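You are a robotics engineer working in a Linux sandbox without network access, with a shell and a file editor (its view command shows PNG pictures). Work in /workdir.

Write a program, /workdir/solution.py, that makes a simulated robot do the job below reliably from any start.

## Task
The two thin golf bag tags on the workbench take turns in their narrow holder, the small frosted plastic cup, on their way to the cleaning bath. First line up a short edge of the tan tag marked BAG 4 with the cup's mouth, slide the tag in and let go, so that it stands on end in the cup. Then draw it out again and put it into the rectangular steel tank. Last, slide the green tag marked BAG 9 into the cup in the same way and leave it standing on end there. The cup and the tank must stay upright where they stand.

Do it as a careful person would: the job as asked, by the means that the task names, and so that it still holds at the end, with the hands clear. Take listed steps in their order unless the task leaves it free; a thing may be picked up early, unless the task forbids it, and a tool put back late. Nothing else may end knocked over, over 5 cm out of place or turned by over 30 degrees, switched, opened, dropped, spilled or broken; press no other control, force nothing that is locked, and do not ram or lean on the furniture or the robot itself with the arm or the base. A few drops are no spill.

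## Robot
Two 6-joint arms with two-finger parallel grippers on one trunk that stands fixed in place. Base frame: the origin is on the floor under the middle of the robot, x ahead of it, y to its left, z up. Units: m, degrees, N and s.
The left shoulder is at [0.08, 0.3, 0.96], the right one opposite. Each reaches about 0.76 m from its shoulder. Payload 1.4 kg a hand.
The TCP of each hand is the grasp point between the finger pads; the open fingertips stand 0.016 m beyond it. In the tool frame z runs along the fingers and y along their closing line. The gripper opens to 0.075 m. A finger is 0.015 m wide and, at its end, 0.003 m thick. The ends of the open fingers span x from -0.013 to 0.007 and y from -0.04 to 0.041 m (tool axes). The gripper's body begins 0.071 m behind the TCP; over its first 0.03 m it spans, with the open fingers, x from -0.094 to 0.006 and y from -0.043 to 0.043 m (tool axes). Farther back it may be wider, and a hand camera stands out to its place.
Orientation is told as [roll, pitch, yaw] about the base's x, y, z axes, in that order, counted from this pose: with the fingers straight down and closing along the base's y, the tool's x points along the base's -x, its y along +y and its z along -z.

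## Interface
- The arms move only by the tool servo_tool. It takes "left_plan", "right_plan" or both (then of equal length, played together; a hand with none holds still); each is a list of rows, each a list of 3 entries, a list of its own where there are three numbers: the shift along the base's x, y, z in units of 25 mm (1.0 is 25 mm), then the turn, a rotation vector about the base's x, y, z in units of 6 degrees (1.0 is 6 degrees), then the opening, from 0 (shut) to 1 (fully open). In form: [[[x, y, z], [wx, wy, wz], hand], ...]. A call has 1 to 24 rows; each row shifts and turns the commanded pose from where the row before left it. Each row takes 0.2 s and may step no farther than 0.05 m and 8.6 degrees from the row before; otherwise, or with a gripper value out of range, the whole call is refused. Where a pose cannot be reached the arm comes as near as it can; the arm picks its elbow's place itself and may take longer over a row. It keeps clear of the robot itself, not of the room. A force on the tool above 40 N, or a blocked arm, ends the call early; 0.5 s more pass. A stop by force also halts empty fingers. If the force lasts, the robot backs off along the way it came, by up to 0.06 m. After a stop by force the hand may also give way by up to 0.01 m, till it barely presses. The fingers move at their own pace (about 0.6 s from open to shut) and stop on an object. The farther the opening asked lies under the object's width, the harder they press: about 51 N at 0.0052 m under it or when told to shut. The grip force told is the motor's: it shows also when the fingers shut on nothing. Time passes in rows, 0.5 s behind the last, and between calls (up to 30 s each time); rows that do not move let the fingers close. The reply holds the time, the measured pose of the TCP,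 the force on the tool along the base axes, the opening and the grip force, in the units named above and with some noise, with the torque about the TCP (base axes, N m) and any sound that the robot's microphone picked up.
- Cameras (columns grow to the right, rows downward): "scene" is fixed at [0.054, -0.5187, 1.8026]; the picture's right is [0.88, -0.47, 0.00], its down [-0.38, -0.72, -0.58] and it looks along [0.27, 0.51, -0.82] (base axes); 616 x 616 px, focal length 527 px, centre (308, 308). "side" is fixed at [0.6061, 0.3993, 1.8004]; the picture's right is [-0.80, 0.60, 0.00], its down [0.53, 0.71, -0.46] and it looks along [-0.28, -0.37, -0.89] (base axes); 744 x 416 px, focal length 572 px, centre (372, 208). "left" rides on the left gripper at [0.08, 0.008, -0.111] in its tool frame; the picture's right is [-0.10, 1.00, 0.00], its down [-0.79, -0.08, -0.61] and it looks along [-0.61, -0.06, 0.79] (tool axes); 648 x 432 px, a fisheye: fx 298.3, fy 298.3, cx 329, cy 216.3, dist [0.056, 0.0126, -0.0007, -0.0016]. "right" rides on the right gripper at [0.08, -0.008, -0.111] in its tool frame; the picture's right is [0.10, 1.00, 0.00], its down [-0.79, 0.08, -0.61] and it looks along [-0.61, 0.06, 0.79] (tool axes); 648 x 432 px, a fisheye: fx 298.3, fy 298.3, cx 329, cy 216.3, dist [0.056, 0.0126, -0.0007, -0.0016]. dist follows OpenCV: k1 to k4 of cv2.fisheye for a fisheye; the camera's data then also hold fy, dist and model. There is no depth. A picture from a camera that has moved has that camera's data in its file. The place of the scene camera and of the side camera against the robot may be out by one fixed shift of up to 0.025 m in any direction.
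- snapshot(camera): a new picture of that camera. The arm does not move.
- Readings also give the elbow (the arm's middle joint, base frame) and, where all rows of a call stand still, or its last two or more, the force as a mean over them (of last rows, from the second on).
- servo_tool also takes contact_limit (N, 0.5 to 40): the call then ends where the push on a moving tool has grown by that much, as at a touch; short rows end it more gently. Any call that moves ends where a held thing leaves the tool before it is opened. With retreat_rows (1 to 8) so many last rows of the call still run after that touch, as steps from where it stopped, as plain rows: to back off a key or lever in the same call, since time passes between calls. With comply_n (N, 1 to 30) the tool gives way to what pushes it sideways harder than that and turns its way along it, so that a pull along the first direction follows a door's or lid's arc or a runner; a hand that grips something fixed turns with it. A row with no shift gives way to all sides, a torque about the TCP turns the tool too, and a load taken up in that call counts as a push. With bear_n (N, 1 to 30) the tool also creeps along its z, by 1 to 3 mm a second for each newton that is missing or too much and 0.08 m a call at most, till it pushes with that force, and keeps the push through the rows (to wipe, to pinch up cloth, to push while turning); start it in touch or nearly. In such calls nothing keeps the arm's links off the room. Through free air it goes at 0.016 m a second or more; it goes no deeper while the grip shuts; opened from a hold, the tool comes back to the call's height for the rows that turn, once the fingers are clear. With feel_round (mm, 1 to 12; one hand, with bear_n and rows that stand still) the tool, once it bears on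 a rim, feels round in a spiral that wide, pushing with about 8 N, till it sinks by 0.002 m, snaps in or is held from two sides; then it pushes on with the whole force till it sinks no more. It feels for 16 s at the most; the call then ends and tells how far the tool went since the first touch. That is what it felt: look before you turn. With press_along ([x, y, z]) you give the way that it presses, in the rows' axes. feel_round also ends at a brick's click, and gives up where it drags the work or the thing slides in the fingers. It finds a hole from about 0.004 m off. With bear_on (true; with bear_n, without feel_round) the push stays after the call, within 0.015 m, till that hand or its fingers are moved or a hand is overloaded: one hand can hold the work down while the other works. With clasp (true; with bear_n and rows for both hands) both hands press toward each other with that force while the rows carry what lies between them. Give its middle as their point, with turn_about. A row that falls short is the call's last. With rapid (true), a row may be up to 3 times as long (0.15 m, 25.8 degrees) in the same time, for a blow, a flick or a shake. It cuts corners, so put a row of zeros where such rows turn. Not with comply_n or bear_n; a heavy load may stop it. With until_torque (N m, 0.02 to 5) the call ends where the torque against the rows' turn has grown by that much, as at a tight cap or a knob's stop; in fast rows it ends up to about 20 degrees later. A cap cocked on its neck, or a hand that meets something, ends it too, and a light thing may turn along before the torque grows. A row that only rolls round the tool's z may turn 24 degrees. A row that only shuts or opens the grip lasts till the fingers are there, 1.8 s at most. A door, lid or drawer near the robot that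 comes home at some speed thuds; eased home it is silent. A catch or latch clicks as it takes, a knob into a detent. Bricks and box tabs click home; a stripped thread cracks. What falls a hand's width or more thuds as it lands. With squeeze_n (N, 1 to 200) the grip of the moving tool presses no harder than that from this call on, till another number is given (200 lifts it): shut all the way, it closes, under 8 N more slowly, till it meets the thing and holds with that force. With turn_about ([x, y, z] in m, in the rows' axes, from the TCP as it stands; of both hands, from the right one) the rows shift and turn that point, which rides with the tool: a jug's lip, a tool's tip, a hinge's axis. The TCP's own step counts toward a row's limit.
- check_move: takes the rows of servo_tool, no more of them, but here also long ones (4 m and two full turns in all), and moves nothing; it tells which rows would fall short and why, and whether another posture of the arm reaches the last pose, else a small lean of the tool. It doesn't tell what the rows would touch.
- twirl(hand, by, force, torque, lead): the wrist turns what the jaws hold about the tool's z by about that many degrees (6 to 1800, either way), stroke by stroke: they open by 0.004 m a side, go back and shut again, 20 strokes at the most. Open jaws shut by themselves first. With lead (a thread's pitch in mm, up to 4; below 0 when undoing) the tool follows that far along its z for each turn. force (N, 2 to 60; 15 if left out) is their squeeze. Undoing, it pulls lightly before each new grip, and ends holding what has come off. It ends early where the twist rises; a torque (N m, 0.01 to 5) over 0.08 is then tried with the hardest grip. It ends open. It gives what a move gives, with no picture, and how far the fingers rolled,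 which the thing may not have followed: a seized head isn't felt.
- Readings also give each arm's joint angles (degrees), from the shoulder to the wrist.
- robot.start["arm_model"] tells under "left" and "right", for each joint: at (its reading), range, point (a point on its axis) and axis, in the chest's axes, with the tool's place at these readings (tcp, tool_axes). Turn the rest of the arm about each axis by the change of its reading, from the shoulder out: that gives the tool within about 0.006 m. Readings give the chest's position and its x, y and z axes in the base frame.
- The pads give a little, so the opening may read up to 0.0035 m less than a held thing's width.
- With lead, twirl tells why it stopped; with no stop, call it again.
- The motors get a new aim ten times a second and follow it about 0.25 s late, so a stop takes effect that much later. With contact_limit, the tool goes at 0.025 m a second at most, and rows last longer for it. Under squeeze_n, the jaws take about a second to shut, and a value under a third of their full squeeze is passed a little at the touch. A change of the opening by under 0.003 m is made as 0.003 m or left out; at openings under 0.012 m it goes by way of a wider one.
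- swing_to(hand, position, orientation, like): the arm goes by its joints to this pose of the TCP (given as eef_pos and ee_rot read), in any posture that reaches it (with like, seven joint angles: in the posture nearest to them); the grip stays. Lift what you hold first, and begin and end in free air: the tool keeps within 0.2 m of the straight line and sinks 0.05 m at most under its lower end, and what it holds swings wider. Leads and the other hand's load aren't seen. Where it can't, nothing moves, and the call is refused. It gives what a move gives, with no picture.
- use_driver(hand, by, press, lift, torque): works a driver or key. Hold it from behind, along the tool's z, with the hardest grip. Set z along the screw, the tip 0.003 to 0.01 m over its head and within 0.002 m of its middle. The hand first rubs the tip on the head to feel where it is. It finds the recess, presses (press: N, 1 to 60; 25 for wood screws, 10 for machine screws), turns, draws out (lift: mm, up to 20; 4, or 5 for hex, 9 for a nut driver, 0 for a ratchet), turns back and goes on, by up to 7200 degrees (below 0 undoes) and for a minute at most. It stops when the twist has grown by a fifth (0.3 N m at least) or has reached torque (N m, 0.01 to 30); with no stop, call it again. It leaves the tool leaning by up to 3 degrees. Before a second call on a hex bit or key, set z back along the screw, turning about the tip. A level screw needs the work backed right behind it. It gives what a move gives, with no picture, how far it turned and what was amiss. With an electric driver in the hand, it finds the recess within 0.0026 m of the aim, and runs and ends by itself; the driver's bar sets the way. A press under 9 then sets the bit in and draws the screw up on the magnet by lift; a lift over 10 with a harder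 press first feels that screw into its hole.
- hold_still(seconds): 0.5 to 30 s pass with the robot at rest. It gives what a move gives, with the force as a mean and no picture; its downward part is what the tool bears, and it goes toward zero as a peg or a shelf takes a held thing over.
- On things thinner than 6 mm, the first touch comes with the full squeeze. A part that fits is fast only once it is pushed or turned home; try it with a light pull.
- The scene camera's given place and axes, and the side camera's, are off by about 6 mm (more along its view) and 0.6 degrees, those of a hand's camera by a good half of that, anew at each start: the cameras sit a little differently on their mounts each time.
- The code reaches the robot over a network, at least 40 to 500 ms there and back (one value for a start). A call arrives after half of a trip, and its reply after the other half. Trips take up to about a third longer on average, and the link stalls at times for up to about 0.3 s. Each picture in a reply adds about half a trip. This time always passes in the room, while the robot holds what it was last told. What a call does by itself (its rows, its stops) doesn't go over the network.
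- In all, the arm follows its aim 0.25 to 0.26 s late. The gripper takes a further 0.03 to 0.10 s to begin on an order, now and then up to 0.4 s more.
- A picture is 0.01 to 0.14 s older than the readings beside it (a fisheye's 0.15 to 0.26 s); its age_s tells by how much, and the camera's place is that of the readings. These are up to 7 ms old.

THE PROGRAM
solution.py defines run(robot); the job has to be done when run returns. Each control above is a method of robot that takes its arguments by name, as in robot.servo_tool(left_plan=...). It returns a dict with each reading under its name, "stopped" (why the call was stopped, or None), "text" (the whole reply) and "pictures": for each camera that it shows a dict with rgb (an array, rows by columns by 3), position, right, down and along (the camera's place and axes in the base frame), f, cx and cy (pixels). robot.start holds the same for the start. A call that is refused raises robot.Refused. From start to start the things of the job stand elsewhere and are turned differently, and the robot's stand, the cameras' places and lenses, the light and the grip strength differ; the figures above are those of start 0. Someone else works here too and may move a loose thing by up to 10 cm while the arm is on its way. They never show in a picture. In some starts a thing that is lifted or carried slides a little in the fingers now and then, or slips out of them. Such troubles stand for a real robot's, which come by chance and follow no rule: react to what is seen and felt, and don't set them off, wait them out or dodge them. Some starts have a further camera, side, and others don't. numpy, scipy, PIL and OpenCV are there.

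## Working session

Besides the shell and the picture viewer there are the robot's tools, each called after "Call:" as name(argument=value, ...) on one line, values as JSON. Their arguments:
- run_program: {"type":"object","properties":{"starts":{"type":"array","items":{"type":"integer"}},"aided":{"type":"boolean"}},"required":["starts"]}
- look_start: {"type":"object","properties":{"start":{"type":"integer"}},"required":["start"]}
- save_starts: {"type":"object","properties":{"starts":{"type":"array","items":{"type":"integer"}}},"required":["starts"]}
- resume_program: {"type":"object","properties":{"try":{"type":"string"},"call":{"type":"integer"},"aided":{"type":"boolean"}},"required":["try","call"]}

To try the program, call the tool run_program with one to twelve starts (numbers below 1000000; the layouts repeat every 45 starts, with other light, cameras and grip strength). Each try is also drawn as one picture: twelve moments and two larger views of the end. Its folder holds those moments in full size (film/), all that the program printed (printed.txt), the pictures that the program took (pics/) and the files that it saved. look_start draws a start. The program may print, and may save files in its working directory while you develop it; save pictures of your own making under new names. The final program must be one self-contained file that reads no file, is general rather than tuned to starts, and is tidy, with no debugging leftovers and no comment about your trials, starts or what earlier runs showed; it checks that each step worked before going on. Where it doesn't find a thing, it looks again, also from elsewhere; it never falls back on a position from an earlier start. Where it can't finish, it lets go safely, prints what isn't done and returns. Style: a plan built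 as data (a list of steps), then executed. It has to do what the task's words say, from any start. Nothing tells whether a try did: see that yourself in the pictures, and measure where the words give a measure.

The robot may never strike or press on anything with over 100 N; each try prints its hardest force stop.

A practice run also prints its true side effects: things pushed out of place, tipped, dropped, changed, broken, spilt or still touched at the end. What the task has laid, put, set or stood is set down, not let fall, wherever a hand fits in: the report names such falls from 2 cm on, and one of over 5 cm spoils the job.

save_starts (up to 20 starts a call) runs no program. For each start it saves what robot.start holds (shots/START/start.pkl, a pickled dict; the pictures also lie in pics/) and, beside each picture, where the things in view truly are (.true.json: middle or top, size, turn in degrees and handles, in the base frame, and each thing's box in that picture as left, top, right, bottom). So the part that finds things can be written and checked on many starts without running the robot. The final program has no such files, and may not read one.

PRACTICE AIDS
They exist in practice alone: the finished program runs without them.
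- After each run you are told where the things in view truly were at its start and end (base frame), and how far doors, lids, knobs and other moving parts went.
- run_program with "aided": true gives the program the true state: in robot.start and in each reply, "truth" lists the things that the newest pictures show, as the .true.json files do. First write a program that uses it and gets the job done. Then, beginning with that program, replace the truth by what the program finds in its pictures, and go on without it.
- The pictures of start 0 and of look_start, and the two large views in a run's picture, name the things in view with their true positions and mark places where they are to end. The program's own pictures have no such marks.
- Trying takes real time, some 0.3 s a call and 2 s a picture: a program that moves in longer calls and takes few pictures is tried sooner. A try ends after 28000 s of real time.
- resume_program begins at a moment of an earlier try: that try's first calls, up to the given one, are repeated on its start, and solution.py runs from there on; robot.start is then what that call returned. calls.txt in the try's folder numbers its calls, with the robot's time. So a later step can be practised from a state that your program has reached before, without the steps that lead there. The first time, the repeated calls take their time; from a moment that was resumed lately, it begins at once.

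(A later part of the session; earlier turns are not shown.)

```bash
cd /workdir && cat src/5_hand.py; sed -n 1,60p src/1_geometry.py; cat dev/pre.py
```

```text
# ---------------------------------------------------------------- the hands

FULL_OPENING = 0.075
ROW_SHIFT, ROW_TURN, MOST_ROWS = 0.025, 6.0, 24
FINGER_PROFILE = np.array([[-4.7, 3, 15.5, 2], [-17, 5, 1.7, 3], [-29, 7, -13, 3], [-47, 14.5, -31, 4],
                           [-70, 22, -49, 5], [-90, 22, -65, 6]])  # far x, thickness, z (mm), points
LINK_RADIUS = 0.05
SAFE_HEIGHT = BENCH + 0.125
OFFSET_DOUBT = np.array([0.7, 1.2, 1.2, 1.5, 1.5, 4.0])  # degrees by which the joints' readings may be out
TOPS = {"tan": 0.0, "green": 0.0, "cup": CUP_HEIGHT, "tank": TANK_HEIGHT}  # where a thing is measured best
FIRST_LEAD, MOST_LEAD = np.array([0.08, 0.55, 0.4, 0.35, 0.25, 0.2]), 1.6  # degrees, joint by joint


class Trouble(Exception):
    """Something did not go as planned; the step is tried again from a fresh look."""


def hand_spheres(opening, held=None):
    """Centres in the tool frame and radii of spheres that stand for a hand and what it holds."""
    parts = [(grid(np.linspace(far, 6, int(count)), [-500 * opening - thick, 500 * opening + thick], [z]) / 1000, 0.0)
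             for far, thick, z, count in FINGER_PROFILE]
    parts += [(grid(np.linspace(-0.094, 0.006, 6), span(0.043, 0.043 / 2), [-0.071, -0.101]), 0.0),
              ([[-0.044, 0, -0.135]], 0.04), ([[0.08, 0, -0.111]], 0.03), ([[0.04, 0, -0.125]], 0.012)]
    if held is not None:
        parts.append((place(held, TAG_POINTS), TAG_THICK / 2))
    return np.vstack([points for points, _ in parts]), np.concatenate([[r] * len(points) for points, r in parts])


class Hand:
    """One arm: where it is, what it holds, and how it moves and looks."""

    def __init__(self, robot, room, name):
        self.robot, self.room, self.name = robot, room, name
        self.reading = robot.start
        self.aim = self.read()
        self.adrift = False  # after a stop, the commanded pose is only known roughly
        self.opening = FULL_OPENING
        self.lead = np.array([-FIRST_LEAD, FIRST_LEAD])  # for joints that turn backwards and forwards
        self.offsets = np.zeros(6)  # the true joint angles less those that are read
        self.sightings = []
        self.mishaps = []  # the postures in which there was trouble
        self.mount, self.mount_match = drawn_mount(name), 0.0
        self.tag, self.grip = None, None  # the tag in the hand, and its pose in the tool frame
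        self.held_width, self.grip_seen = 0.0, False
        self.calibrate(robot.start["pictures"][name])

    def read(self):
        rot = Rotation.from_euler("xyz", self.reading[f"{self.name}_ee_rot"], degrees=True).as_matrix()
        return np.array(self.reading[f"{self.name}_eef_pos"]), rot @ HAND_DOWN

    @property
    def joints(self):
        return joints_for(self.name, self.read())

    @property
    def pose(self):
        return self.pose_at(self.joints)

    @property
    def width(self):
        return self.reading[f"{self.name}_gripper_width"]

    def pose_at(self, joints):
        return pick(forward(self.name, joints + self.offsets), 0)

    def joints_for(self, pose):
        return joints_for(self.name, pose) - self.offsets

    def reaching(self, pose, within):
        joints = np.clip(self.joints_for(pose), JOINT_LOW, JOINT_HIGH)
        if norm(self.pose_at(joints)[0] - pose[0]) > within:
            raise Trouble(f"the {self.name} arm can't reach far enough")
        return joints

    def spheres(self, joints, opening, held):
        """Spheres for the hand and the arm in the room, for rows of joint angles."""
        *poses, links = forward(self.name, joints + self.offsets)
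        points, radii = hand_spheres(opening, held)
        return np.concatenate([place(poses, points), links], 1), np.append(radii, [LINK_RADIUS] * links.shape[1])

    def strain(self, poses, opening, held=None, ignore=(), hollow=False, wanted=0.03):
        """A cost for each of many poses: high near joint limits, things and repeated mishaps, infinite beyond."""
        joints = self.joints_for(poses)
        cost, usable = np.full(len(joints), np.inf), slack(joints) > 1
        if usable.any():
            points, radii = self.spheres(joints[usable], opening, held)
            bulky = radii > 0.01
            gap = np.minimum(self.room.clearance(points, radii, ignore, hollow),
                             (points[:, bulky, 2] - radii[bulky]).min(1) - BENCH)
            left = slack(joints[usable])
            cost[usable] = (0.1 * np.maximum(16 - left, 0) ** 2 + 4 * np.maximum(5 - left, 0) ** 2
                            + 60 * np.maximum(1 - gap / wanted, 0) ** 2 + np.where(gap > 0.003, 0, np.inf)
                            + 300 * self.room.intrusion(points, radii))
        mishaps = sum(np.exp(-(norm(joints - posture) / 20) ** 2) for posture in self.mishaps)
        return cost + 25 * np.maximum(mishaps - 1, 0)

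    # looking

    def calibrate(self, picture):
        mount, match = measure_mount(self.name, picture, self.width)
        if match > self.mount_match:
            self.mount, self.mount_match = mount, match

    def look(self):
        """A view from the hand's camera, with the hand itself marked as hidden."""
        picture = self.robot.snapshot(camera=self.name)["pictures"][self.name]
        if self.mount_match < 0.9 and self.tag is None:
            self.calibrate(picture)
        view = View(picture, compose(self.pose, self.mount))
        for side in (1, -1):
            view.cover(place(self.pose, finger_edge(side, self.width)))
        view.cover(place(self.pose, grid(span(0.047, 0.005) - 0.042, span(0.065, 0.01), [-0.06, -0.085])))
        if self.tag:
            self.track(view)
            view.cover(place(compose(self.pose, self.grip), TAG_CORNERS))
        return view

    def track(self, view):
        """Measure how the held tag sits in the fingers, where it may have slid and swivelled."""
        if self.width < TAG_WIDTH / 2:
            return
        found = []
        for swivel in (0, 15, -15, 30, -30):
            guess = compose((FINGERTIP - turn(Y, swivel) @ FINGERTIP, turn(Y, swivel)), self.grip)
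            found.append(fit_label(view, self.tag, compose(self.pose, guess), [0.008] * 3 + [8] * 3, 0.016))
            if found[-1][1] > 0.9:
                break
        best = best_of(found, 0.7)
        self.grip_seen = bool(best)
        if best:
            self.grip = compose(invert(self.pose), best[0])

    def learn(self, name, seen, view):
        """Correct the joints' offsets and a view by a thing that it shows; returns the thing's true pose."""
        top = compose(invert(self.pose), (place(seen, TOPS[name] * Z), seen[1]))
        self.sightings.append((name, self.joints, *top))
        self.offsets = least_squares(self.discrepancies, self.offsets).x
        view.pose = compose(self.pose, self.mount)
        return upright(shifted(compose(self.pose, top), -TOPS[name] * Z))

    def discrepancies(self, offsets):
        """With the right offsets, things are seen upright on the bench, and mostly where they were seen last."""
        names, joints, *tops = map(np.array, zip(*self.sightings))
        points, rots = compose(forward(self.name, joints + offsets), tops)
        heights = [BENCH + (TOPS[name] or TAG_THICK / 2) for name in names]
        last = [max(np.flatnonzero(names[:k] == name), default=k) for k, name in enumerate(names)]
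        turned = (azimuth(rots[..., 0]) - azimuth(rots[last, :, 0]) + 90) % 180 - 90
        misses = np.column_stack([np.degrees(rots[:, :2, 2]), turned * (names != "cup"),
                                  (points[:, 2] - heights) / 0.003, (points - points[last])[:, :2] / 0.003])
        return np.append(offsets / OFFSET_DOUBT, np.arcsinh(misses))

    # moving

    def play(self, aims, rest=1):
        """Command a row for each of these poses (as they are read), then stand still."""
        rows = []
        for aim in aims + aims[-1:] * rest:
            rows.append([((aim[0] - self.aim[0]) / ROW_SHIFT).tolist(),
                         (rotvec(aim[1] @ self.aim[1].T) / ROW_TURN).tolist(), self.opening / FULL_OPENING])
            self.aim = aim
        for first in range(0, len(rows), MOST_ROWS):
            self.reading = self.robot.servo_tool(**{f"{self.name}_plan": rows[first:first + MOST_ROWS]})
            self.adrift |= any("out of reach" in key for key in self.reading)
            if self.reading["stopped"]:
                break
        if self.reading["stopped"] or norm(self.aim[0] - self.read()[0]) > 0.03:
            self.aim, self.adrift = self.read(), True
            raise Trouble(f"the {self.name} arm stopped: {self.reading['stopped'] or 'it fell short'}")
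        if self.has_lost_tag():
            raise Trouble(f"the {self.tag} tag has slipped")

    def straight_to(self, aim, pace):
        shift, spin = aim[0] - self.aim[0], rotvec(aim[1] @ self.aim[1].T)
        count = int(max(norm(shift) / pace, norm(spin) / 5)) + 1
        self.play([(self.aim[0] + shift * share, turn(unit(spin), norm(spin) * share) @ self.aim[1])
                   for share in np.arange(1, count + 1) / count])

    def move(self, pose, pace=0.012, nudges=2, within=0.0015):
        """Go straight to a pose and, if it is in free air, nudge the arm on till it is there.

        Friction keeps each joint short of its aim, so the aim leads by as much as it last trailed.
        Returns by how much the hand misses the pose.
        """
        wanted = self.reaching(pose, 0.005)
        for _ in range(1 + nudges):
            way = wanted - self.joints
            aim = wanted + self.lead.mean(0) + np.ptp(self.lead, axis=0) / 2 * np.clip(way / 0.2, -1, 1)
            aim = np.clip(aim, JOINT_LOW, JOINT_HIGH)
            self.straight_to(pick(forward(self.name, aim), 0), pace)
            if nudges:
                trail = np.clip(aim - self.joints, -MOST_LEAD, MOST_LEAD)
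                self.lead += 0.6 * (trail - self.lead) * [way < -0.2, way > 0.2]
            if norm(pose[0] - self.pose[0]) < within and norm(rotvec(pose[1] @ self.pose[1].T)) < 600 * within:
                break
        return self.pose[0] - pose[0]

    def lower(self, pose):
        """Come down to a pose by ever shorter steps, so as not to overshoot; returns whether the way was free."""
        self.move(shifted(pose, 0.006 * Z), pace=0.008, nudges=0)
        for longest in (0.006, 0.004, 0.003):
            way = pose[0] - self.pose[0]
            if way[2] < -0.0012:
                self.shift(way * min(0.8, longest / norm(way)))
        return self.pose[0][2] - pose[0][2] < 0.004

    def shift(self, by, pace=0.012):
        self.straight_to(shifted(self.aim, by), pace)

    def set_opening(self, opening):
        self.opening = opening
        self.play([self.aim], rest=2)

    def hold(self, name, pose):
        self.tag, self.grip, self.held_width = name, compose(invert(self.pose), pose), self.width

    def let_go(self, opening):
        self.tag = self.grip = None
        self.set_opening(opening)

    def rise(self):
        """Go straight up till the hand and what it holds are clear of the things, or the joints end."""
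        points, radii = hand_spheres(self.width, self.grip)
        missing = SAFE_HEIGHT - (place(self.pose, points)[:, 2] - radii).min()
        lifts = [lift for lift in np.arange(0.01, missing, 0.005)
                 if slack(joints_for(self.name, shifted(self.aim, lift * Z))) > 0.5]
        if lifts:
            self.shift(lifts[-1] * Z, pace=0.02)

    def withdraw(self):
        """After trouble: give up a grip that has failed, and get clear."""
        if self.has_lost_tag():
            self.tag = self.grip = None
        if self.tag is None and self.opening == 0:
            self.set_opening(min(self.width + 0.012, FULL_OPENING))
        self.rise()

    def has_lost_tag(self):
        return self.tag is not None and self.width < self.held_width - 0.002

    def regain_aim(self):
        """Command the present pose outright, so that further steps count from a known one."""
        position, orientation, joints = (self.reading[f"{self.name}_{key}"]
                                         for key in ("eef_pos", "ee_rot", "joint angles"))
        self.aim, self.adrift = self.read(), False
        self.reading = self.robot.swing_to(hand=self.name, position=position, orientation=orientation, like=joints)

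    def park(self):
        s = SIDES[self.name]
        pose = np.array([0.2, 0.52 * s, 1.13]), hand_rotation(55 * s, 30)
        if norm(pose[0] - self.aim[0]) > 0.01:
            self.rise()
            self.travel(pose)

    def travel(self, pose):
        """Go to a pose by the joints, with the arm raised on the way as far as things require."""
        if self.adrift:
            self.regain_aim()
        start, goal = joints_for(self.name, self.aim), self.reaching(pose, 0.012)
        shoulder = np.eye(6)[1]
        routes = [np.array([start, start - first * shoulder, goal - second * shoulder, goal])
                  for first, second in itertools.product((0, 5, 10, 16, 24), repeat=2)]
        route = min(routes, key=self.route_cost)
        self.play(self.aims_along(route))

    def route_cost(self, route):
        joints = np.vstack([np.linspace(a, b, 3 + int(abs(b - a).max() / 3)) for a, b in zip(route, route[1:])])
        points, radii = self.spheres(joints, max(self.width, self.opening), self.grip)
        gaps = np.minimum(self.room.clearance(points, radii), (points[..., 2] - radii).min(1) - BENCH)
        from_ends = np.minimum(*(norm(points - points[end]).max(1) for end in (0, -1)))
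        wanted = np.minimum(min(gaps[0], gaps[-1]) + 0.4 * from_ends, 0.04)
        intrusion = self.room.intrusion(points, radii)
        return (abs(np.diff(route, axis=0)).max(1).sum() + 10000 * np.maximum(wanted - gaps, 0).max()
                + 1000 * intrusion.max() + 20 * intrusion.sum())

    def aims_along(self, route):
        aims = []
        for a, b in zip(route, route[1:]):
            positions, rotations, _ = forward(self.name, np.linspace(a, b, 21))
            turns = norm(rotvec(rotations[1:] @ np.swapaxes(rotations[:-1], 1, 2)))
            count = int(np.ceil(20 * max(norm(np.diff(positions, axis=0)).max() / 0.035, turns.max() / 7.5) - 1e-6))
            if count:
                aims += zip(*forward(self.name, np.linspace(a, b, count + 1)[1:])[:2])
        return aims or [self.aim]
"""Stand two bag tags in turn in a narrow cup; the first goes on into the steel tank.

A tag is pinched by its long edges at one end with the hand leaning back, so
that a quarter turn of the wrist hangs it over the cup. It is drawn out again by
its faces. Every close move is made relative to what the hand's camera sees,
since the joint readings are off by millimetres and degrees.

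Units are metres and degrees. A pose is a pair (position, rotation matrix).
"""
import itertools
from collections import namedtuple

import cv2
import numpy as np
from scipy.ndimage import gaussian_filter, map_coordinates
from scipy.optimize import least_squares
from scipy.spatial.transform import Rotation

# ---------------------------------------------------------------- the things

BENCH = 0.88
TAGS = ("tan", "green")
TAG_LENGTH, TAG_WIDTH, TAG_THICK = 0.084, 0.05, 0.005
LABEL_LENGTH, LABEL_WIDTH = 0.06, 0.028
CUP_HEIGHT, CUP_WALL = 0.09, 0.002
CUP_RIM, CUP_FOOT = 0.0312, 0.0284  # radii at the middle of the wall
TANK_LENGTH, TANK_WIDTH, TANK_HEIGHT, TANK_HANDLES = 0.15, 0.11, 0.069, 0.1
FLOOR = 0.004  # thickness of the bottom of the cup and of the tank
TANK_LEVEL = 0.027  # where a tag comes to lie in the tank

# ---------------------------------------------------------------- geometry

X, Y, Z = np.eye(3)
HAND_DOWN = np.diag([-1.0, 1.0, -1.0])


def turn(axis, degrees):
    return Rotation.from_rotvec(np.multiply.outer(degrees, axis), degrees=True).as_matrix()


def rotvec(rot):
    return Rotation.from_matrix(rot).as_rotvec(degrees=True)


def norm(v):
    return np.linalg.norm(v, axis=-1)


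def unit(v):
    return v / np.maximum(norm(v), 1e-12)[..., None]


def heading(degrees):
    a = np.radians(degrees)
    return np.stack([np.cos(a), np.sin(a), 0 * a], -1)


def azimuth(v):
    return np.degrees(np.arctan2(v[..., 1], v[..., 0]))

import pickle,time,json,glob,sys,os
for f in sorted(glob.glob('/workdir/src/*.py')): exec(compile(open(f).read(),f,'exec'))
np.set_printoptions(precision=3,suppress=True,linewidth=200)
def truth_of(s):
    st=pickle.load(open(f'/workdir/shots/{s}/start.pkl','rb'));T={'other':{}}
    for f in sorted(glob.glob(f'/workdir/shots/{s}/pics/*.true.json')):
        th=json.load(open(f))['things']
        for t in th:
            if t['name']=='bag tag' and 'scene' in f:
                l,tp,r,b=t['box'];im=st['pictures']['scene']['rgb'][max(tp,0):b,max(l,0):r].astype(int)
                g=((im[...,1]>im[...,0]+15)).mean()
                T['green' if g>.05 else 'tan']=(np.array(t['centre']),t['yaw'])
            elif t['name']=='dosing cup': T["cup"]=(np.array(t["top"])-FLOOR*Z,0)
            elif t['name']=='ultrasonic pot': T['tank']=(np.array(t['top']),t['yaw'])
            elif 'centre' in t and t['name'] not in('bag tag','clear dosing cup','lift-out tank of the ultrasonic bath'): T['other'][t['name']+str(t['centre'][1])]=t
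    return st,T
def save_tiles(ims,n,out='/workdir/dev/v.png'):
    ims=[np.clip(i,0,255).astype(np.uint8) for i in ims];ims=[np.dstack([i]*3) if i.ndim==2 else i for i in ims]
    H=max(i.shape[0] for i in ims);W=max(i.shape[1] for i in ims);ims=[np.pad(i,((0,H-i.shape[0]),(0,W-i.shape[1]),(0,0))) for i in ims]
    while len(ims)%n: ims.append(ims[0]*0)
    cv2.imwrite(out,np.vstack([np.hstack(ims[i:i+n]) for i in range(0,len(ims),n)])[:,:,::-1])
def crop(img,c,r,k):
    M=np.array([[1/k,0,c[0]-r+.5/k-.5],[0,1/k,c[1]-r+.5/k-.5]])
    return cv2.warpAffine(np.ascontiguousarray(img),M,(int(2*r*k),int(2*r*k)),flags=cv2.INTER_CUBIC|cv2.WARP_INVERSE_MAP)
def overlay(view,items,k=2,gamma=1):
    im=cv2.resize((255*(view.picture['rgb']/255.)**gamma).astype(np.uint8),None,fx=k,fy=k,interpolation=cv2.INTER_CUBIC)
    for pts,col in items:
        for u in view.project(np.asarray(pts).reshape(-1,3)):
            if abs(u).max()<5000: cv2.circle(im,tuple(((u+.5)*k-.5).round().astype(int)),1,col,-1)
    return im
class Replay:
    """Serves a logged run to the classes, for looking at its pictures."""
    def __init__(s,run):
        s.log=pickle.load(open(run+'/log.pkl','rb'));s.start=s.log[0][2]
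    def hand_view(s,i):
        cam=s.log[i][1]['camera'];h=Hand(s,None,cam)
        h.reading=[r for n,k,r in s.log[:i] if cam+'_eef_pos' in r][-1]
        s.snapshot=lambda camera:s.log[i][2]
        return h,h.look()
def cup_view(run,i):
    rp=Replay(run);h,v=rp.hand_view(i)
    ray=v.pose[1]@unit(np.array([0,-.38,1]));c=v.pose[0]+ray*(BENCH+.05-v.pose[0][2])/ray[2];c[2]=BENCH
    c=np.clip(c,h.pose[0]-.15,h.pose[0]+.15);c[2]=BENCH
    f=find(v,'cup',(c,(.14,.14)),(.015,4))
    return h,v,f and h.level(f[0],v)
class Case:
    """A look of a run, with the program's state at that time."""
    _cache={}
    def __init__(s,run,i):
        if run not in s._cache:
            s._cache.clear();s._cache[run]=[pickle.load(open(f'/workdir/runs/{run}/{f}.pkl','rb')) for f in('log','states')]
        s.log,S=s._cache[run];st=S[i];s.__dict__.update(st);s.name=f'{run}:{i}'
        h=s.h=Hand.__new__(Hand);h.__dict__.update(name=st['hand'],reading=st['reading'],offsets=st['offsets'],sightings=[],mount=st['mount'],mount_match=1,tag=st['tag'],grip=st['grip'],robot=s,room=None)
        s.truth=s.log[i][2].get('truth');s.i=i
    def snapshot(s,camera): return s.log[s.i][2]
    def view(s):
        try: return s.h.look()
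        except Trouble:
            t=Hand.track;Hand.track=lambda *a:None;v=s.h.look();Hand.track=t;return v
def cases(pattern,pred):
    for d in sorted(glob.glob('/workdir/runs/'+pattern)):
        if os.path.exists(d+'/states.pkl'):
            for i,st in pickle.load(open(d+'/states.pkl','rb')).items():
                if pred(st): yield Case(os.path.basename(d),i)
def case_list(specs): return [Case(a.split(':')[0],int(i)) for a in specs for i in a.split(':')[1].split(',')]
```

```bash
cd /workdir && ls runs | tail -15 && cat dev/pics.py dev/hook.py && grep -n "" runs/021_start204/printed.txt | head -40; ls runs/021_start204 runs/021_start204/pics | head -80
```

```text
020_start154
020_start156
020_start171
020_start28
020_start59
021_start184
021_start185
021_start191
021_start197
021_start203
021_start204
021_start205
021_start207
021_start209
021_start210
"""pics.py ncols width run:call ... -> dev/v.png"""
import pickle,sys,glob,cv2,numpy as np
n,w=int(sys.argv[1]),int(sys.argv[2]);ims=[];logs={}
for a in sys.argv[3:]:
    run,calls=a.split(':');d=glob.glob(f'/workdir/runs/{run}')[0]
    L=logs.setdefault(d,None) or pickle.load(open(d+'/log.pkl','rb'));logs[d]=L
    for c in calls.split(','):
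        cam=None
        if c[-1].isalpha(): c,cam=c.rstrip('abcdefghijklmnopqrstuvwxyz'),c.lstrip('0123456789')
        P=L[int(c)][2]['pictures'];im=P[cam or next(iter(P))]['rgb']
        im=cv2.resize(np.ascontiguousarray(im),(w,int(w*im.shape[0]/im.shape[1])),interpolation=cv2.INTER_CUBIC)
        cv2.putText(im,f'{run}:{c}',(3,14),0,.5,(255,255,0),1);ims.append(im)
H=max(i.shape[0] for i in ims);ims=[np.pad(i,((0,H-i.shape[0]),(0,0),(0,0))) for i in ims]
while len(ims)%n: ims.append(ims[0]*0)
cv2.imwrite('/workdir/dev/v.png',np.vstack([np.hstack(ims[i:i+n]) for i in range(0,len(ims),n)])[:,:,::-1])


# ---------------------------------------------------------------- dev only
import pickle as _pk, time as _tm, traceback as _tb
np.set_printoptions(precision=1, suppress=True, linewidth=200)
class _Log:
    def __init__(s, robot):
        s.r, s.start, s.Refused, s.log = robot, robot.start, robot.Refused, [("start", {}, robot.start)]
        if globals().get("NO_SIDE"): s.start = {**robot.start, "pictures": {k: v for k, v in robot.start["pictures"].items() if k != "side"}}
    def __getattr__(s, n):
        f = getattr(s.r, n)
        def g(**k):
            r = f(**k); s.log.append((n, k, r))
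            x = [f"{a}: {r[a]}" for a in r if 'reach' in a or 'sound' in a or 'heard' in a]
            if x or r.get("stopped"): _say("  !", r.get("stopped"), x)
            return r
        return g
_out = open("trace.txt", "w"); _print = print
def print(*a): _print(*a); _print(*a, file=_out, flush=True)
def _say(*a): _print(f"[{len(DEV.log) - 1}]", *a, file=_out, flush=True)
def _wrap(owner, name, after):
    f = owner[name] if isinstance(owner, dict) else getattr(owner, name)
    def g(*a, **k):
        r = f(*a, **k); after(r, *a, **k); return r
    if isinstance(owner, dict): owner[name] = g
    else: setattr(owner, name, g)
def _mm(v): return np.round(1000 * np.asarray(v), 1)
def _at(p): return f"{_mm(p[0])} az {azimuth(np.cross(p[1][:, 1], Z)):.0f} tilt {np.degrees(np.arctan2(p[1][:, 2] @ np.cross(p[1][:, 1], Z), -p[1][2, 2])):.0f}"
_G = globals()
_wrap(Hand, "move", lambda r, h, p, **k: _say("  move", h.name[0], _mm(p[0]), "miss", _mm(h.pose[0] - p[0]), rotvec(h.pose[1] @ p[1].T), "F", h.reading[h.name + "_contact_force"]))
_wrap(Hand, "lower", lambda r, h, p: _say("  lower", h.name[0], r, "miss", _mm(h.pose[0] - p[0])))
def _gaps(r, h, route):
    J = np.vstack([np.linspace(a, b, 12) for a, b in zip(route, route[1:])]); P, R = h.spheres(J, max(h.width, h.opening), h.grip)
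    g = h.room.clearance(P, R); x = compose(forward(h.name, J + h.offsets), h.grip)[0][:, 0].min() if h.tag else 0
    _say("  route gaps", _mm([g[0], g.min(), g[-1]]), "bench", _mm((P[..., 2] - R).min() - BENCH), "tag x %.3f" % x if x else "", "lifts", np.round([route[0][1] - route[1][1], route[3][1] - route[2][1]]))
_wrap(Hand, "aims_along", _gaps)
_wrap(Hand, "travel", lambda r, h, p: _say("  travel", h.name[0], _at(p), "slack %.0f" % slack(h.joints_for(p)), "miss", _mm(h.pose[0] - p[0])))
_wrap(Hand, "set_opening", lambda r, h, o: _say("  opening", o, h.width))
_wrap(Hand, "track", lambda r, h, v: _say("  grip", _mm(h.grip[0]), rotvec(h.grip[1] @ END_HOLD[1]), "w", h.width))
_wrap(Hand, "learn", lambda r, h, n, s, v: _say("  learn", n, _mm(r[0]), "yaw %.0f" % azimuth(r[1][:, 0]), "lean", rotvec(align(Z, s[1][:, 2]))[:2], "off", h.offsets))
_wrap(Room, "survey", lambda r, room, *a: _say("  survey", {n: tuple(int(x) for x in _mm(room.things[n][0])[:2]) for n in r}))
_wrap(_G, "find", lambda r, v, n, *a: v.dist is not None and _say("  find", n, r and round(float(r[1]), 2)))
_wrap(_G, "find_tag_in_cup", lambda r, v, n, c: _say("  in cup", n, r and (round(float(r[1]), 2), "top", _mm(place(r[0], .042 * X) - c[0]), "facing", int(azimuth(r[0][1][:, 2])))))
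_wrap(_G, "choose", lambda r, o, what: _say("  choose", what, "%.0f" % min(x[0] for x in o), [getattr(x, "name", None) or round(float(x), 3) for x in r if np.isscalar(x) or isinstance(x, Hand)]))
_wrap(_G, "tag_share_of_tank", lambda r, v, t: _say("  in tank %.2f" % r))
_wrap(Job, "take_stock", lambda r, j, n: print("  stock", n, j.where[n], "at call", len(DEV.log) - 1))
def _shares(name):
    def after(r, v, *a):
        if v.dist is not None and _tb.extract_stack()[-3].name in ("refit", "track"): _say("  ", name, "%.2f" % r[1])
    _wrap(_G, name, after)
for _n in ("fit_cup", "fit_tank", "fit_label"): _shares(_n)
_states = {}
_look = Hand.look
def _looking(h):
    _states[len(DEV.log)] = dict(hand=h.name, offsets=h.offsets, mount=h.mount, tag=h.tag, grip=h.grip, things=dict(h.room.things),
        reading={k: v for k, v in h.reading.items() if k not in ("pictures", "text")},
        by=[(f.f_code.co_name, f.f_locals.get("name")) for f, _ in _tb.walk_stack(__import__('sys')._getframe(1))][:4])
    return _look(h)
Hand.look = _looking
_run = run
def run(robot):
    global DEV
    DEV = L = _Log(robot); t = _tm.process_time()
    try: _run(L)
    except Exception: print(_tb.format_exc())
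    finally:
        _pk.dump(L.log, open("log.pkl", "wb")); _pk.dump(_states, open("states.pkl", "wb")); print("calls", len(L.log) - 1, "cpu", round(_tm.process_time() - t))
1:pick up the tan tag
2:stand the tan tag in the cup
3:  trouble: the right arm stopped: stopped in row 10 (right hand): the held thing left the tool; the commanded pose is now the measured one
4:  trouble: the tan tag is nowhere to be seen
5:  trouble: the tan tag is nowhere to be seen
6:  stock tan bench at call 148
7:pick up the tan tag
8:  trouble: there is no way to pinch the tan tag
9:  stock tan bench at call 160
10:pick up the tan tag
11:  trouble: there is no way to pinch the tan tag
12:  trouble: the tan tag is nowhere to be seen
13:  trouble: the tan tag is nowhere to be seen
14:  trouble: the tan tag is nowhere to be seen
15:Not done: pick up the tan tag; stand the tan tag in the cup; draw the tan tag out of the cup; put the tan tag into the tank; pick up the green tag; stand the green tag in the cup
16:calls 317 cpu 158
runs/021_start204:
calls.txt
film
film.png
log.pkl
pics
printed.txt
solution.py
states.pkl
trace.txt

runs/021_start204/pics:
000_left.json
000_left.png
000_right.json
000_right.png
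000_scene.json
000_scene.png
000_side.json
000_side.png
004_scene.json
004_scene.png
005_side.json
005_side.png
006_right.json
006_right.png
009_right.json
009_right.png
011_right.json
011_right.png
014_right.json
014_right.png
019_right.json
019_right.png
020_scene.json
020_scene.png
021_side.json
021_side.png
022_right.json
022_right.png
026_scene.json
026_scene.png
027_side.json
027_side.png
031_scene.json
031_scene.png
032_side.json
032_side.png
035_right.json
035_right.png
037_right.json
037_right.png
040_right.json
040_right.png
042_right.json
042_right.png
045_right.json
045_right.png
047_right.json
047_right.png
051_left.json
051_left.png
055_left.json
055_left.png
059_left.json
059_left.png
062_left.json
062_left.png
066_scene.json
066_scene.png
067_side.json
067_side.png
068_left.json
068_left.png
072_scene.json
072_scene.png
073_side.json
073_side.png
074_left.json
074_left.png
```

```bash
cd /workdir && cat src/6_planning.py
```

```text
# ---------------------------------------------------------------- where the hands must be

TIP_CORNERS = np.array([[-0.005, 0, 0.0165], [0.006, 0, 0.0165]])
FLARE = 43  # degrees by which a finger widens on the side away from the camera
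AZIMUTHS = np.arange(-180.0, 180.0, 5.0)
PINCH_OPENING, DRAW_OPENING = 0.064, 0.026
DRAW_TILTS = 10, 20, 30, 40, 50, 60
ENTRY_DEPTH, DRAW_DEPTH, DRAW_LIFT = 0.011, 0.02, 0.105
TANK_APPROACH = 0.1
TANK_PLACES = grid(span(0.02, 0.01), span(0.01, 0.01), [FLOOR])
DETOUR_COST = 40
RIM = CUP_RIM * heading(np.arange(0, 360, 10.0)) + CUP_HEIGHT * Z
TIPPING = [  # the tag's lean, how far the fingertips reach below its top, and the opening
    (14, 0.017, 0.014), (28, 0.015, 0.028), (42, 0.013, 0.042), (56, 0.011, 0.042), (68, 0.009, 0.042)]


def fingertips_at(point, rot):
    """The hand's pose that has the middle of its tips over a point, their lowest corner level with it."""
    corners = TIP_CORNERS @ np.swapaxes(rot, -1, -2)
    return point - corners.mean(-2) * [1, 1, 0] - corners[..., 2].min(-1)[..., None] * Z, rot


def pinch_hold(askew, along, tilt):
    """The hand's pose at the long edges of a lying tag, in the tag's frame."""
    return fingertips_at(np.multiply.outer(along, X) - TAG_THICK / 2 * Z, hand_rotation(askew, tilt))


END_HOLD = pinch_hold(0, 0.036, -20)


def over_cup(grip, cup, towards, height, back=0.0, aside=0.0):
    """The hand's pose that hangs its tag on end, with the lower edge this high over the cup's rim."""
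    foot = cup[0] + (CUP_HEIGHT + height) * Z - back * heading(towards) + aside * heading(towards + 90)
    return compose(standing_pose(foot, towards + 180), invert(grip))


def insertion_depth(grip):
    """How far a tag can go into the cup with the fingers still clear of the rim."""
    overhang = TAG_LENGTH / 2 + place(invert(grip), TIP_CORNERS)[:, 0].min()
    return min(overhang - 0.003, CUP_HEIGHT - FLOOR)


def draw_pose(cup, towards, tilt, depth):
    """The hand with its tips this deep in the cup, and the fingers centred in the mouth."""
    ahead = max(depth, ENTRY_DEPTH) / 2 * (np.tan(np.radians(tilt)) - np.tan(np.radians(FLARE - tilt)))
    return fingertips_at(cup[0] + (CUP_HEIGHT - depth) * Z + ahead * heading(towards), hand_rotation(towards, tilt))


def lowest_view(hand, tilt):
    """The greatest depth of the fingertips in the cup at which the camera still looks down on the rim."""
    return (hand_rotation(0, tilt) @ (hand.mount[0] - FINGERTIP))[2] - 0.04


def cheapest(costs, *columns):
    """The lowest of some costs, and the entries of the columns that go with it."""
    best = np.argmin(costs)
    return (costs[best], *(column[best] for column in columns))


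def choose(options, what):
    """The cheapest of some options that each begin with their cost, without the cost."""
    cost, *rest = min(options, key=lambda option: option[0])
    if not np.isfinite(cost):
        raise Trouble(f"there is no way to {what}")
    return rest


def plan_look(hand, target, distance, near=None, swerve=0):
    """A pose in free air from which the hand's camera sees a point, with what it holds over the bench."""
    radial = azimuth(target - arm_base(hand.name))
    aside = (-32, 32) if hand.tag and hand.width > TAG_WIDTH / 2 else (0,)
    towards, tilt, farther, side = grid(radial + span(90, 10), range(0, 70, 10), (0, 0.03, 0.06, 0.09), aside).T
    rot = hand_rotation(towards, tilt)
    ray = turn(X, side) @ turn(Y, -17) @ Z
    poses = target - rotate(rot, hand.mount[0] + (distance + farther)[:, None] * ray), rot
    points, radii = hand_spheres(hand.opening, hand.grip)
    lowest = (place(poses, points)[..., 2] - radii).min(1)
    near = turn(Z, swerve) @ (hand_rotation(radial, 20) if near is None else near)
    costs = (hand.strain(poses, hand.opening, hand.grip, wanted=0.05) + 2000 * np.maximum(SAFE_HEIGHT - lowest, 0)
             + 0.4 * norm(rotvec(rot @ near.T)) + 100 * farther)
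    if hand.tag:
        costs += 400 * np.maximum(hand.room.front - compose(poses, hand.grip)[0][:, 0], 0)
    return tuple(choose([cheapest(costs, *poses)], "look from close by"))


def plan_sighting(hand, view, towards, height, share, failed=()):
    """How far back and aside a tag must hang for the camera to see this share of the cup's rim past it."""
    cup = hand.room.things["cup"]
    offsets = grid(np.arange(0.01, 0.08, 0.01), span(0.09, 0.01))
    poses = over_cup(hand.grip, cup, np.full(len(offsets), towards), height, offsets[:, :1], offsets[:, 1:])
    rims = [place(invert(compose(poses, hand.mount)), place(cup, RIM + error * Z)) for error in (-height / 3, 0)]
    shown = np.min([view.sees(view.project_local(rim)).mean(1) for rim in rims], 0)
    costs = (hand.strain(poses, PINCH_OPENING, hand.grip, ignore=["cup"]) + 300 * np.maximum(share - shown, 0)
             + 300 * norm(offsets) + 100 * norm(poses[0] - hand.pose[0])
             + sum(100 * (norm(offsets - offset) < 0.035) for offset in failed))
    return choose([cheapest(costs, offsets)], "look at the cup's mouth")[0]


def tipping_poses(grip, middle, towards, tilt, fall):
    """The hand's poses for laying its tag on a floor, so that it falls one way and ends round a middle.

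    In the first the tag stands on that middle, in the second where it is let go; the others ease it over
    between loose fingers.
    """
    rot, foot = hand_rotation(towards, tilt), middle - TAG_LENGTH / 2 * fall
    lowest = (place(grip, TAG_CORNERS) @ np.swapaxes(rot, 1, 2))[..., 2].min(1)
    poses = [(point - rotate(rot, grip[0]) * [1, 1, 0] - lowest[:, None] * Z, rot) for point in (middle, foot)]
    for lean, depth, opening in TIPPING:
        top = foot + TAG_LENGTH * (np.sin(np.radians(lean)) * fall + np.cos(np.radians(lean)) * Z)
        poses.append(fingertips_at(top + (TAG_THICK - opening) / 2 * fall - depth * Z, rot))
    return poses


def tipping_options(hand, grip, middles, near=None):
    """Costs and poses for laying a tag, held by its faces, flat with its middle at one of these points."""
    upright_tilt = np.degrees(np.arctan2(-grip[1][0, 0], -grip[1][2, 0]))
    radial = azimuth(middles.mean(0) - arm_base(hand.name))
    index, towards, slant, side = grid(range(len(middles)), radial + span(90, 10), span(20, 10), [-90, 90]).T
    tags = middles[index.astype(int)], turn(Z, towards + side)
    fits = hand.room.clearance(place(tags, TAG_POINTS), 0, hollow=True) > 0.007
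    if not fits.any():
        return [(np.inf, [])]
    poses = tipping_poses(grip, tags[0][fits], towards[fits], upright_tilt + slant[fits], tags[1][fits, :, 0])
    extra = 0.05 * slant[fits] ** 2 + (0 if near is None else norm(rotvec(poses[0][1] @ near.T)))

    def strain(pose, lifts, *holding):
        return np.max([hand.strain(shifted(pose, lift * Z), *holding, hollow=True, wanted=0.02) for lift in lifts], 0)

    options = []
    worst = np.maximum(strain(poses[0], (0.05, TANK_APPROACH), 0.014, grip), strain(poses[1], (0, 0.08), 0.014, grip))
    for count, (lean, _, opening) in enumerate(TIPPING, 2):
        worst = np.maximum(worst, strain(poses[count], (0, 0.06), opening))
        costs = worst + extra + 60 * np.cos(np.radians(lean))
        options.append((costs.min(), [pick(pose, costs.argmin()) for pose in poses[:count + 1]]))
    return options


def plan_tipping(hand, middles, near=None):
    return choose(tipping_options(hand, hand.grip, middles, near), f"lay the {hand.tag} tag flat")[0]


def tank_cost(hand, tilt):
    """What it will cost this hand to lay a tag in the tank that it has drawn with this tilt."""
    grip = compose(invert(draw_pose((0 * Z, np.eye(3)), 0, tilt, DRAW_DEPTH)), standing_pose(FLOOR * Z, 90))
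    options = tipping_options(hand, grip, place(hand.room.things["tank"], TANK_PLACES[1::6]))
    return min(1000, *(cost for cost, _ in options))


def with_twist(costs):
    """For each azimuth, the cost of turning a tag in the cup from there to the best one nearby, and that one."""
    twists = (AZIMUTHS[:, None] - AZIMUTHS + 180) % 360 - 180
    totals = costs + np.where(abs(twists) > 40, np.inf, 0.25 * abs(twists) + 4 * (twists != 0))
    return totals.min(1), AZIMUTHS[totals.argmin(1)]


def draw_costs(hand, tilt):
    """For each azimuth to reach into the cup by: the cost, and the azimuth to come out by."""
    deep = draw_pose(hand.room.things["cup"], AZIMUTHS, tilt, DRAW_DEPTH)
    inside, before, after = (hand.strain(shifted(deep, up * Z), DRAW_OPENING, ignore=["cup", *TAGS])
                             for up in (0, 0.05, DRAW_LIFT))
    after, out = with_twist(after)
    return np.maximum(inside, before) + after + 0.03 * max(tilt - 30, 0) ** 2 + tank_cost(hand, tilt), out


def plan_draw(hands, tag):
    """The hand, its tilt and its azimuths in and out for drawing a tag from the cup by its faces."""
    askew = (AZIMUTHS - azimuth(tag[1][:, 2])) % 180 - 90
    extra = np.where(abs(askew) > 22, np.inf, 0.3 * askew**2)
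    return choose([(cost, hand, tilt, towards, out) for hand in hands for tilt in DRAW_TILTS
                   for costs, outs in [draw_costs(hand, tilt)]
                   for cost, towards, out in [cheapest(costs + extra, AZIMUTHS, outs)]], "reach into the cup")


def later_costs(hands, name):
    """For each azimuth to leave a tag in the cup by: what drawing it out again will cost, if that is due."""
    if name != "tan":
        return 0 * AZIMUTHS
    costs = np.min([draw_costs(hand, tilt)[0] for hand in hands for tilt in DRAW_TILTS], 0)
    quarter = len(AZIMUTHS) // 4
    costs = np.minimum(np.roll(costs, quarter), np.roll(costs, -quarter))
    return np.minimum(costs - min(costs.min(), 1000), 300)


def best_insertion(hand, grip, later):
    """The cost of standing a tag in the cup, the azimuth to go in by and the one to let go by."""
    cup, things = hand.room.things["cup"], ["cup", *TAGS]
    deep = hand.strain(over_cup(grip, cup, AZIMUTHS, -insertion_depth(grip)), PINCH_OPENING, ignore=things)
    high = hand.strain(over_cup(grip, cup, AZIMUTHS, 0.016), PINCH_OPENING, grip, ignore=things)
    askance = (AZIMUTHS - azimuth(cup[0] - arm_base(hand.name)) + 180) % 360 - 180
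    entry, towards = with_twist(high + deep / 2 + 0.002 * askance**2)
    return cheapest(entry + deep / 2 + later, towards, AZIMUTHS)


def onward_costs(hands, name):
    """For each hand: what the way into the cup will cost once it holds a tag by its end."""
    later = later_costs(hands, name)
    return {hand: best_insertion(hand, invert(END_HOLD), later)[0] for hand in hands}


def pinch_costs(hand, poses, opening, name):
    return sum(hand.strain(shifted(poses, up * Z), opening, ignore=[name], wanted=0.025) for up in (0, 0.04))


def both_ends(tag):
    return np.array([tag[0], tag[0]]), turn(Z, azimuth(tag[1][:, 0]) + np.array([0, 180]))


def plan_pinch(hands, name, onward, keep=None):
    """The hand, the tag's pose, the hold and the opening for pinching a tag off the bench.

    The hold is END_HOLD if that will do; with any other the tag is first moved to a better place.
    """
    options = []
    for hand in hands:
        ends, change = both_ends(hand.room.things[name]), 15 * (hand is not keep)
        cost, *tag = cheapest(pinch_costs(hand, compose(ends, END_HOLD), PINCH_OPENING, name), *ends)
        options.append((cost + onward[hand] + change, hand, tuple(tag), END_HOLD, PINCH_OPENING))
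        for most_askew, most_along, opening in ((0, 0.03, 0.062), (14, 0.015, 0.067), (28, 0.015, FULL_OPENING)):
            end, askew, along, tilt = grid([0, 1], sorted({-most_askew, most_askew}),
                                           span(most_along, 0.015), range(-10, 50, 10)).T
            tags, holds = pick(ends, end.astype(int)), pinch_hold(askew, along, tilt)
            costs = (pinch_costs(hand, compose(tags, holds), opening, name) + DETOUR_COST + min(onward.values())
                     + 1.5 * most_askew + 300 * abs(along) + 0.01 * (tilt - 10) ** 2 + change)
            best = np.argmin(costs)
            options.append((costs[best], hand, pick(tags, best), pick(holds, best), opening))
    return choose(options, f"pinch the {name} tag")


def resting_hold(grip):
    """The hand's pose on its tag once that lies on the bench, however it has swivelled in the fingers."""
    hold = invert(grip)
    tilt = np.degrees(np.arctan2(hold[1][0, 2], -hold[1][2, 2]))
    tips = place(hold, TIP_CORNERS).mean(0) * [1, 1, 0] - TAG_THICK / 2 * Z
    return fingertips_at(tips, turn(Y, tilt - np.clip(tilt, -22, 42)) @ hold[1])


def plan_set_down(hand, onward):
    """A place on bare wood for the tag in the hand, where a hand can then take it by its end."""
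    room, name, now = hand.room, hand.tag, compose(hand.pose, hand.grip)
    yaws = AZIMUTHS[::3]
    x, y, yaw = grid(room.front + np.arange(0, 0.2, 0.02), span(0.48, 0.03), yaws).T
    tags = np.stack([x, y, 0 * x + BENCH + TAG_THICK / 2], 1), turn(Z, yaw)
    again = np.min([pinch_costs(other, compose(tags, END_HOLD), PINCH_OPENING, name) + cost + 15 * (other is not hand)
                    for other, cost in onward.items()], 0).reshape(-1, len(yaws))
    again = np.minimum(np.minimum(again, np.roll(again, len(yaws) // 2, 1)).ravel(), 500)
    covered = place(tags, 1.4 * TAG_POINTS)
    costs = (again + pinch_costs(hand, compose(tags, resting_hold(hand.grip)), PINCH_OPENING, name)
             + 200 * room.clutter_at(covered).max(1) + np.where(room.clearance(covered, 0, [name]) > 0.01, 0, np.inf)
             + 40 * norm(tags[0] - now[0]) + 0.03 * angle_between(tags[1][..., 0], now[1][:, 0])
             + 200 * np.maximum(room.front + 0.03 - x, 0))
    return tuple(choose([cheapest(costs, *tags)], f"set the {name} tag down"))
```

```bash
cd /workdir && cat runs/021_start204/trace.txt | sed -n 1,75p | cut -c1-170; python dev/pics.py 3 520 021_start204:25,26,28,30,32,34
```

```text
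[0]   survey {'tan': (465, -153), 'green': (479, -285), 'cup': (445, 15), 'tank': (397, 216)}
pick up the tan tag
[0]   choose pinch the tan tag 22 ['right', 0.064]
[0]   route gaps [ 79.3  79.3 299.3] bench 137.3  lifts [0. 0.]
[1]   travel l [ 200.  520. 1130.] az 55 tilt 30 slack 8 miss [-0.9 -0.4 -3.6]
[1]   choose look from close by 3 []
[1]   route gaps [255.6 116.8 116.8] bench 129.4  lifts [0. 0.]
[2]   travel r [ 412.5 -161.6 1026.6] az 20 tilt 20 slack 20 miss [-2.3 -1.5  1.2]
[4]   survey {'tan': (465, -153), 'green': (479, -285), 'cup': (446, 15), 'tank': (398, 216)}
[5]   find tan 1.0
[5]   learn tan [ 468.1 -165.   882.3] yaw 100 lean [ 1. -5.] off [-0.   0.7  0.8  1.4  0.2 -0.4]
[5]   choose pinch the tan tag 2 ['right', 0.064]
[5]   route gaps [112.5  47.1  47.1] bench 50.9  lifts [0. 0.]
[6]   travel r [ 475.3 -206.5  947.1] az -80 tilt -20 slack 10 miss [-1.2  0.2  2.5]
[7]    fit_label 1.00
[7]   learn tan [ 461.8 -170.1  880.7] yaw -79 lean [ 0.5 -0.9] off [ 0.   0.2  1.   2.5  0.1 -0.1]
[8]   move r [ 469.5 -211.5  913.5] miss [-0.5  1.2  0.6] [-0.2 -0.  -0.1] F [0.1, 1.0, 0.5]
[9]    fit_label 1.00
[9]   learn tan [ 460.7 -170.   881.3] yaw -79 lean [-0.  -0.4] off [ 0.   0.1  1.   2.7  0.2 -0.1]
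[10]   move r [ 468.5 -211.3  903. ] miss [-0.4  0.7 -0.5] [-0.1 -0.   0.2] F [-0.8, 1.4, 2.2]
[11]    fit_label 1.00
[11]   learn tan [ 460.4 -169.9  881.4] yaw -79 lean [-0.  -0.6] off [ 0.   0.1  1.1  2.9  0.2 -0.2]
[12]   move r [ 468.1 -211.3  893.6] miss [-0.1  0.3  1.7] [-0.  0.  0.] F [1.3, 1.1, 3.1]
[13]   opening 0 0.0487
[15]    fit_label 1.00
[15]   grip [34.9  0.3 27.7] [-1.   0.1 -0. ] w 0.0487
stand the tan tag in the cup
[17]   survey {'cup': (440, 0), 'tank': (391, 199)}
[18]    fit_label 1.00
[18]   grip [34.9  0.3 27.7] [-1.   0.1 -0. ] w 0.0487
[18]   choose reach the cup 1 [55.0, 55.0]
[18]   choose look at the cup's mouth 38 []
[18]   route gaps [49.4 16.8 16.8] bench 36.2 tag x 0.446 lifts [ 5. 10.]
[19]   ! stopped in row 10 (right hand): the held thing left the tool; the commanded pose is now the measured one []
  trouble: the right arm stopped: stopped in row 10 (right hand): the held thing left the tool; the commanded pose is now the measured one
[20]   opening 0.012 0.012
[22]   survey {}
[23]   route gaps [116.8 116.8 372.4] bench 115.2  lifts [0. 0.]
[24]   travel r [ 200. -520. 1130.] az -55 tilt 30 slack 11 miss [ 2.1 -2.2 -0.5]
[26]   survey {}
[26]   choose look from close by 0 []
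[26]   route gaps [372.4 170.4 170.4] bench 143.6  lifts [0. 0.]
[27]   travel r [ 358.8 -189.8 1040.2] az 18 tilt 20 slack 22 miss [-0.1 -1.2  1.9]
[28]   find tan None
[28]   choose look from close by 4 []
[28]   route gaps [170.4 137.9 137.9] bench 130.2  lifts [0. 0.]
[29]   travel r [ 462.1 -190.9 1026.6] az 14 tilt 30 slack 35 miss [-4.2  1.2  1. ]
[30]   find tan None
[30]   choose look from close by 0 []
[30]   route gaps [137.9  63.8  67.8] bench 130.2  lifts [0. 0.]
[31]   travel r [ 366.7  -32.5 1040.2] az 40 tilt 20 slack 16 miss [0.7 0.3 2.6]
[32]   find tan None
[32]   choose look from close by 6 []
[32]   route gaps [67.8 40.9 40.9] bench 130.3  lifts [0. 0.]
[33]   travel r [ 468.5  -39.  1026.7] az 31 tilt 30 slack 15 miss [-2.7  0.1  2.9]
[34]   find tan None
[34]   choose look from close by 0 []
[34]   route gaps [ 40.9  40.9 159.9] bench 130.3  lifts [0. 0.]
[35]   travel r [ 360.  -338.7 1040.6] az -9 tilt 20 slack 21 miss [ 2.3  1.8 -0.9]
[36]   find tan None
[36]   choose look from close by 2 []
[36]   route gaps [159.9 139.  139. ] bench 144.0  lifts [0. 0.]
[37]   travel r [ 489.2 -341.4 1040.6] az -7 tilt 20 slack 12 miss [-0.2 -2.2  1.6]
[38]   find tan None
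[38]   route gaps [139.  139.  372.4] bench 144.0  lifts [0. 0.]
[39]   travel r [ 200. -520. 1130.] az -55 tilt 30 slack 11 miss [ 1.5 -1.1 -0.4]
[39]   choose look from close by 1 []
[39]   route gaps [308.1  43.3  43.3] bench 141.3  lifts [0. 0.]
[40]   travel l [ 363.7  194.3 1037.9] az -18 tilt 20 slack 19 miss [-2.2 -0.4  0.5]
[41]   find tan None
[41]   route gaps [372.4 372.4 372.4] bench 233.6  lifts [0. 0.]
[42]   travel r [ 200. -520. 1130.] az -55 tilt 30 slack 11 miss [ 1.4 -1.1 -0.6]
[42]   choose look from close by 7 []
[42]   route gaps [43.3 42.7 42.7] bench 128.5  lifts [0. 5.]
[43]   travel l [ 471.   210.5 1024.9] az -24 tilt 30 slack 32 miss [-2.6  0.2 -0.4]
```

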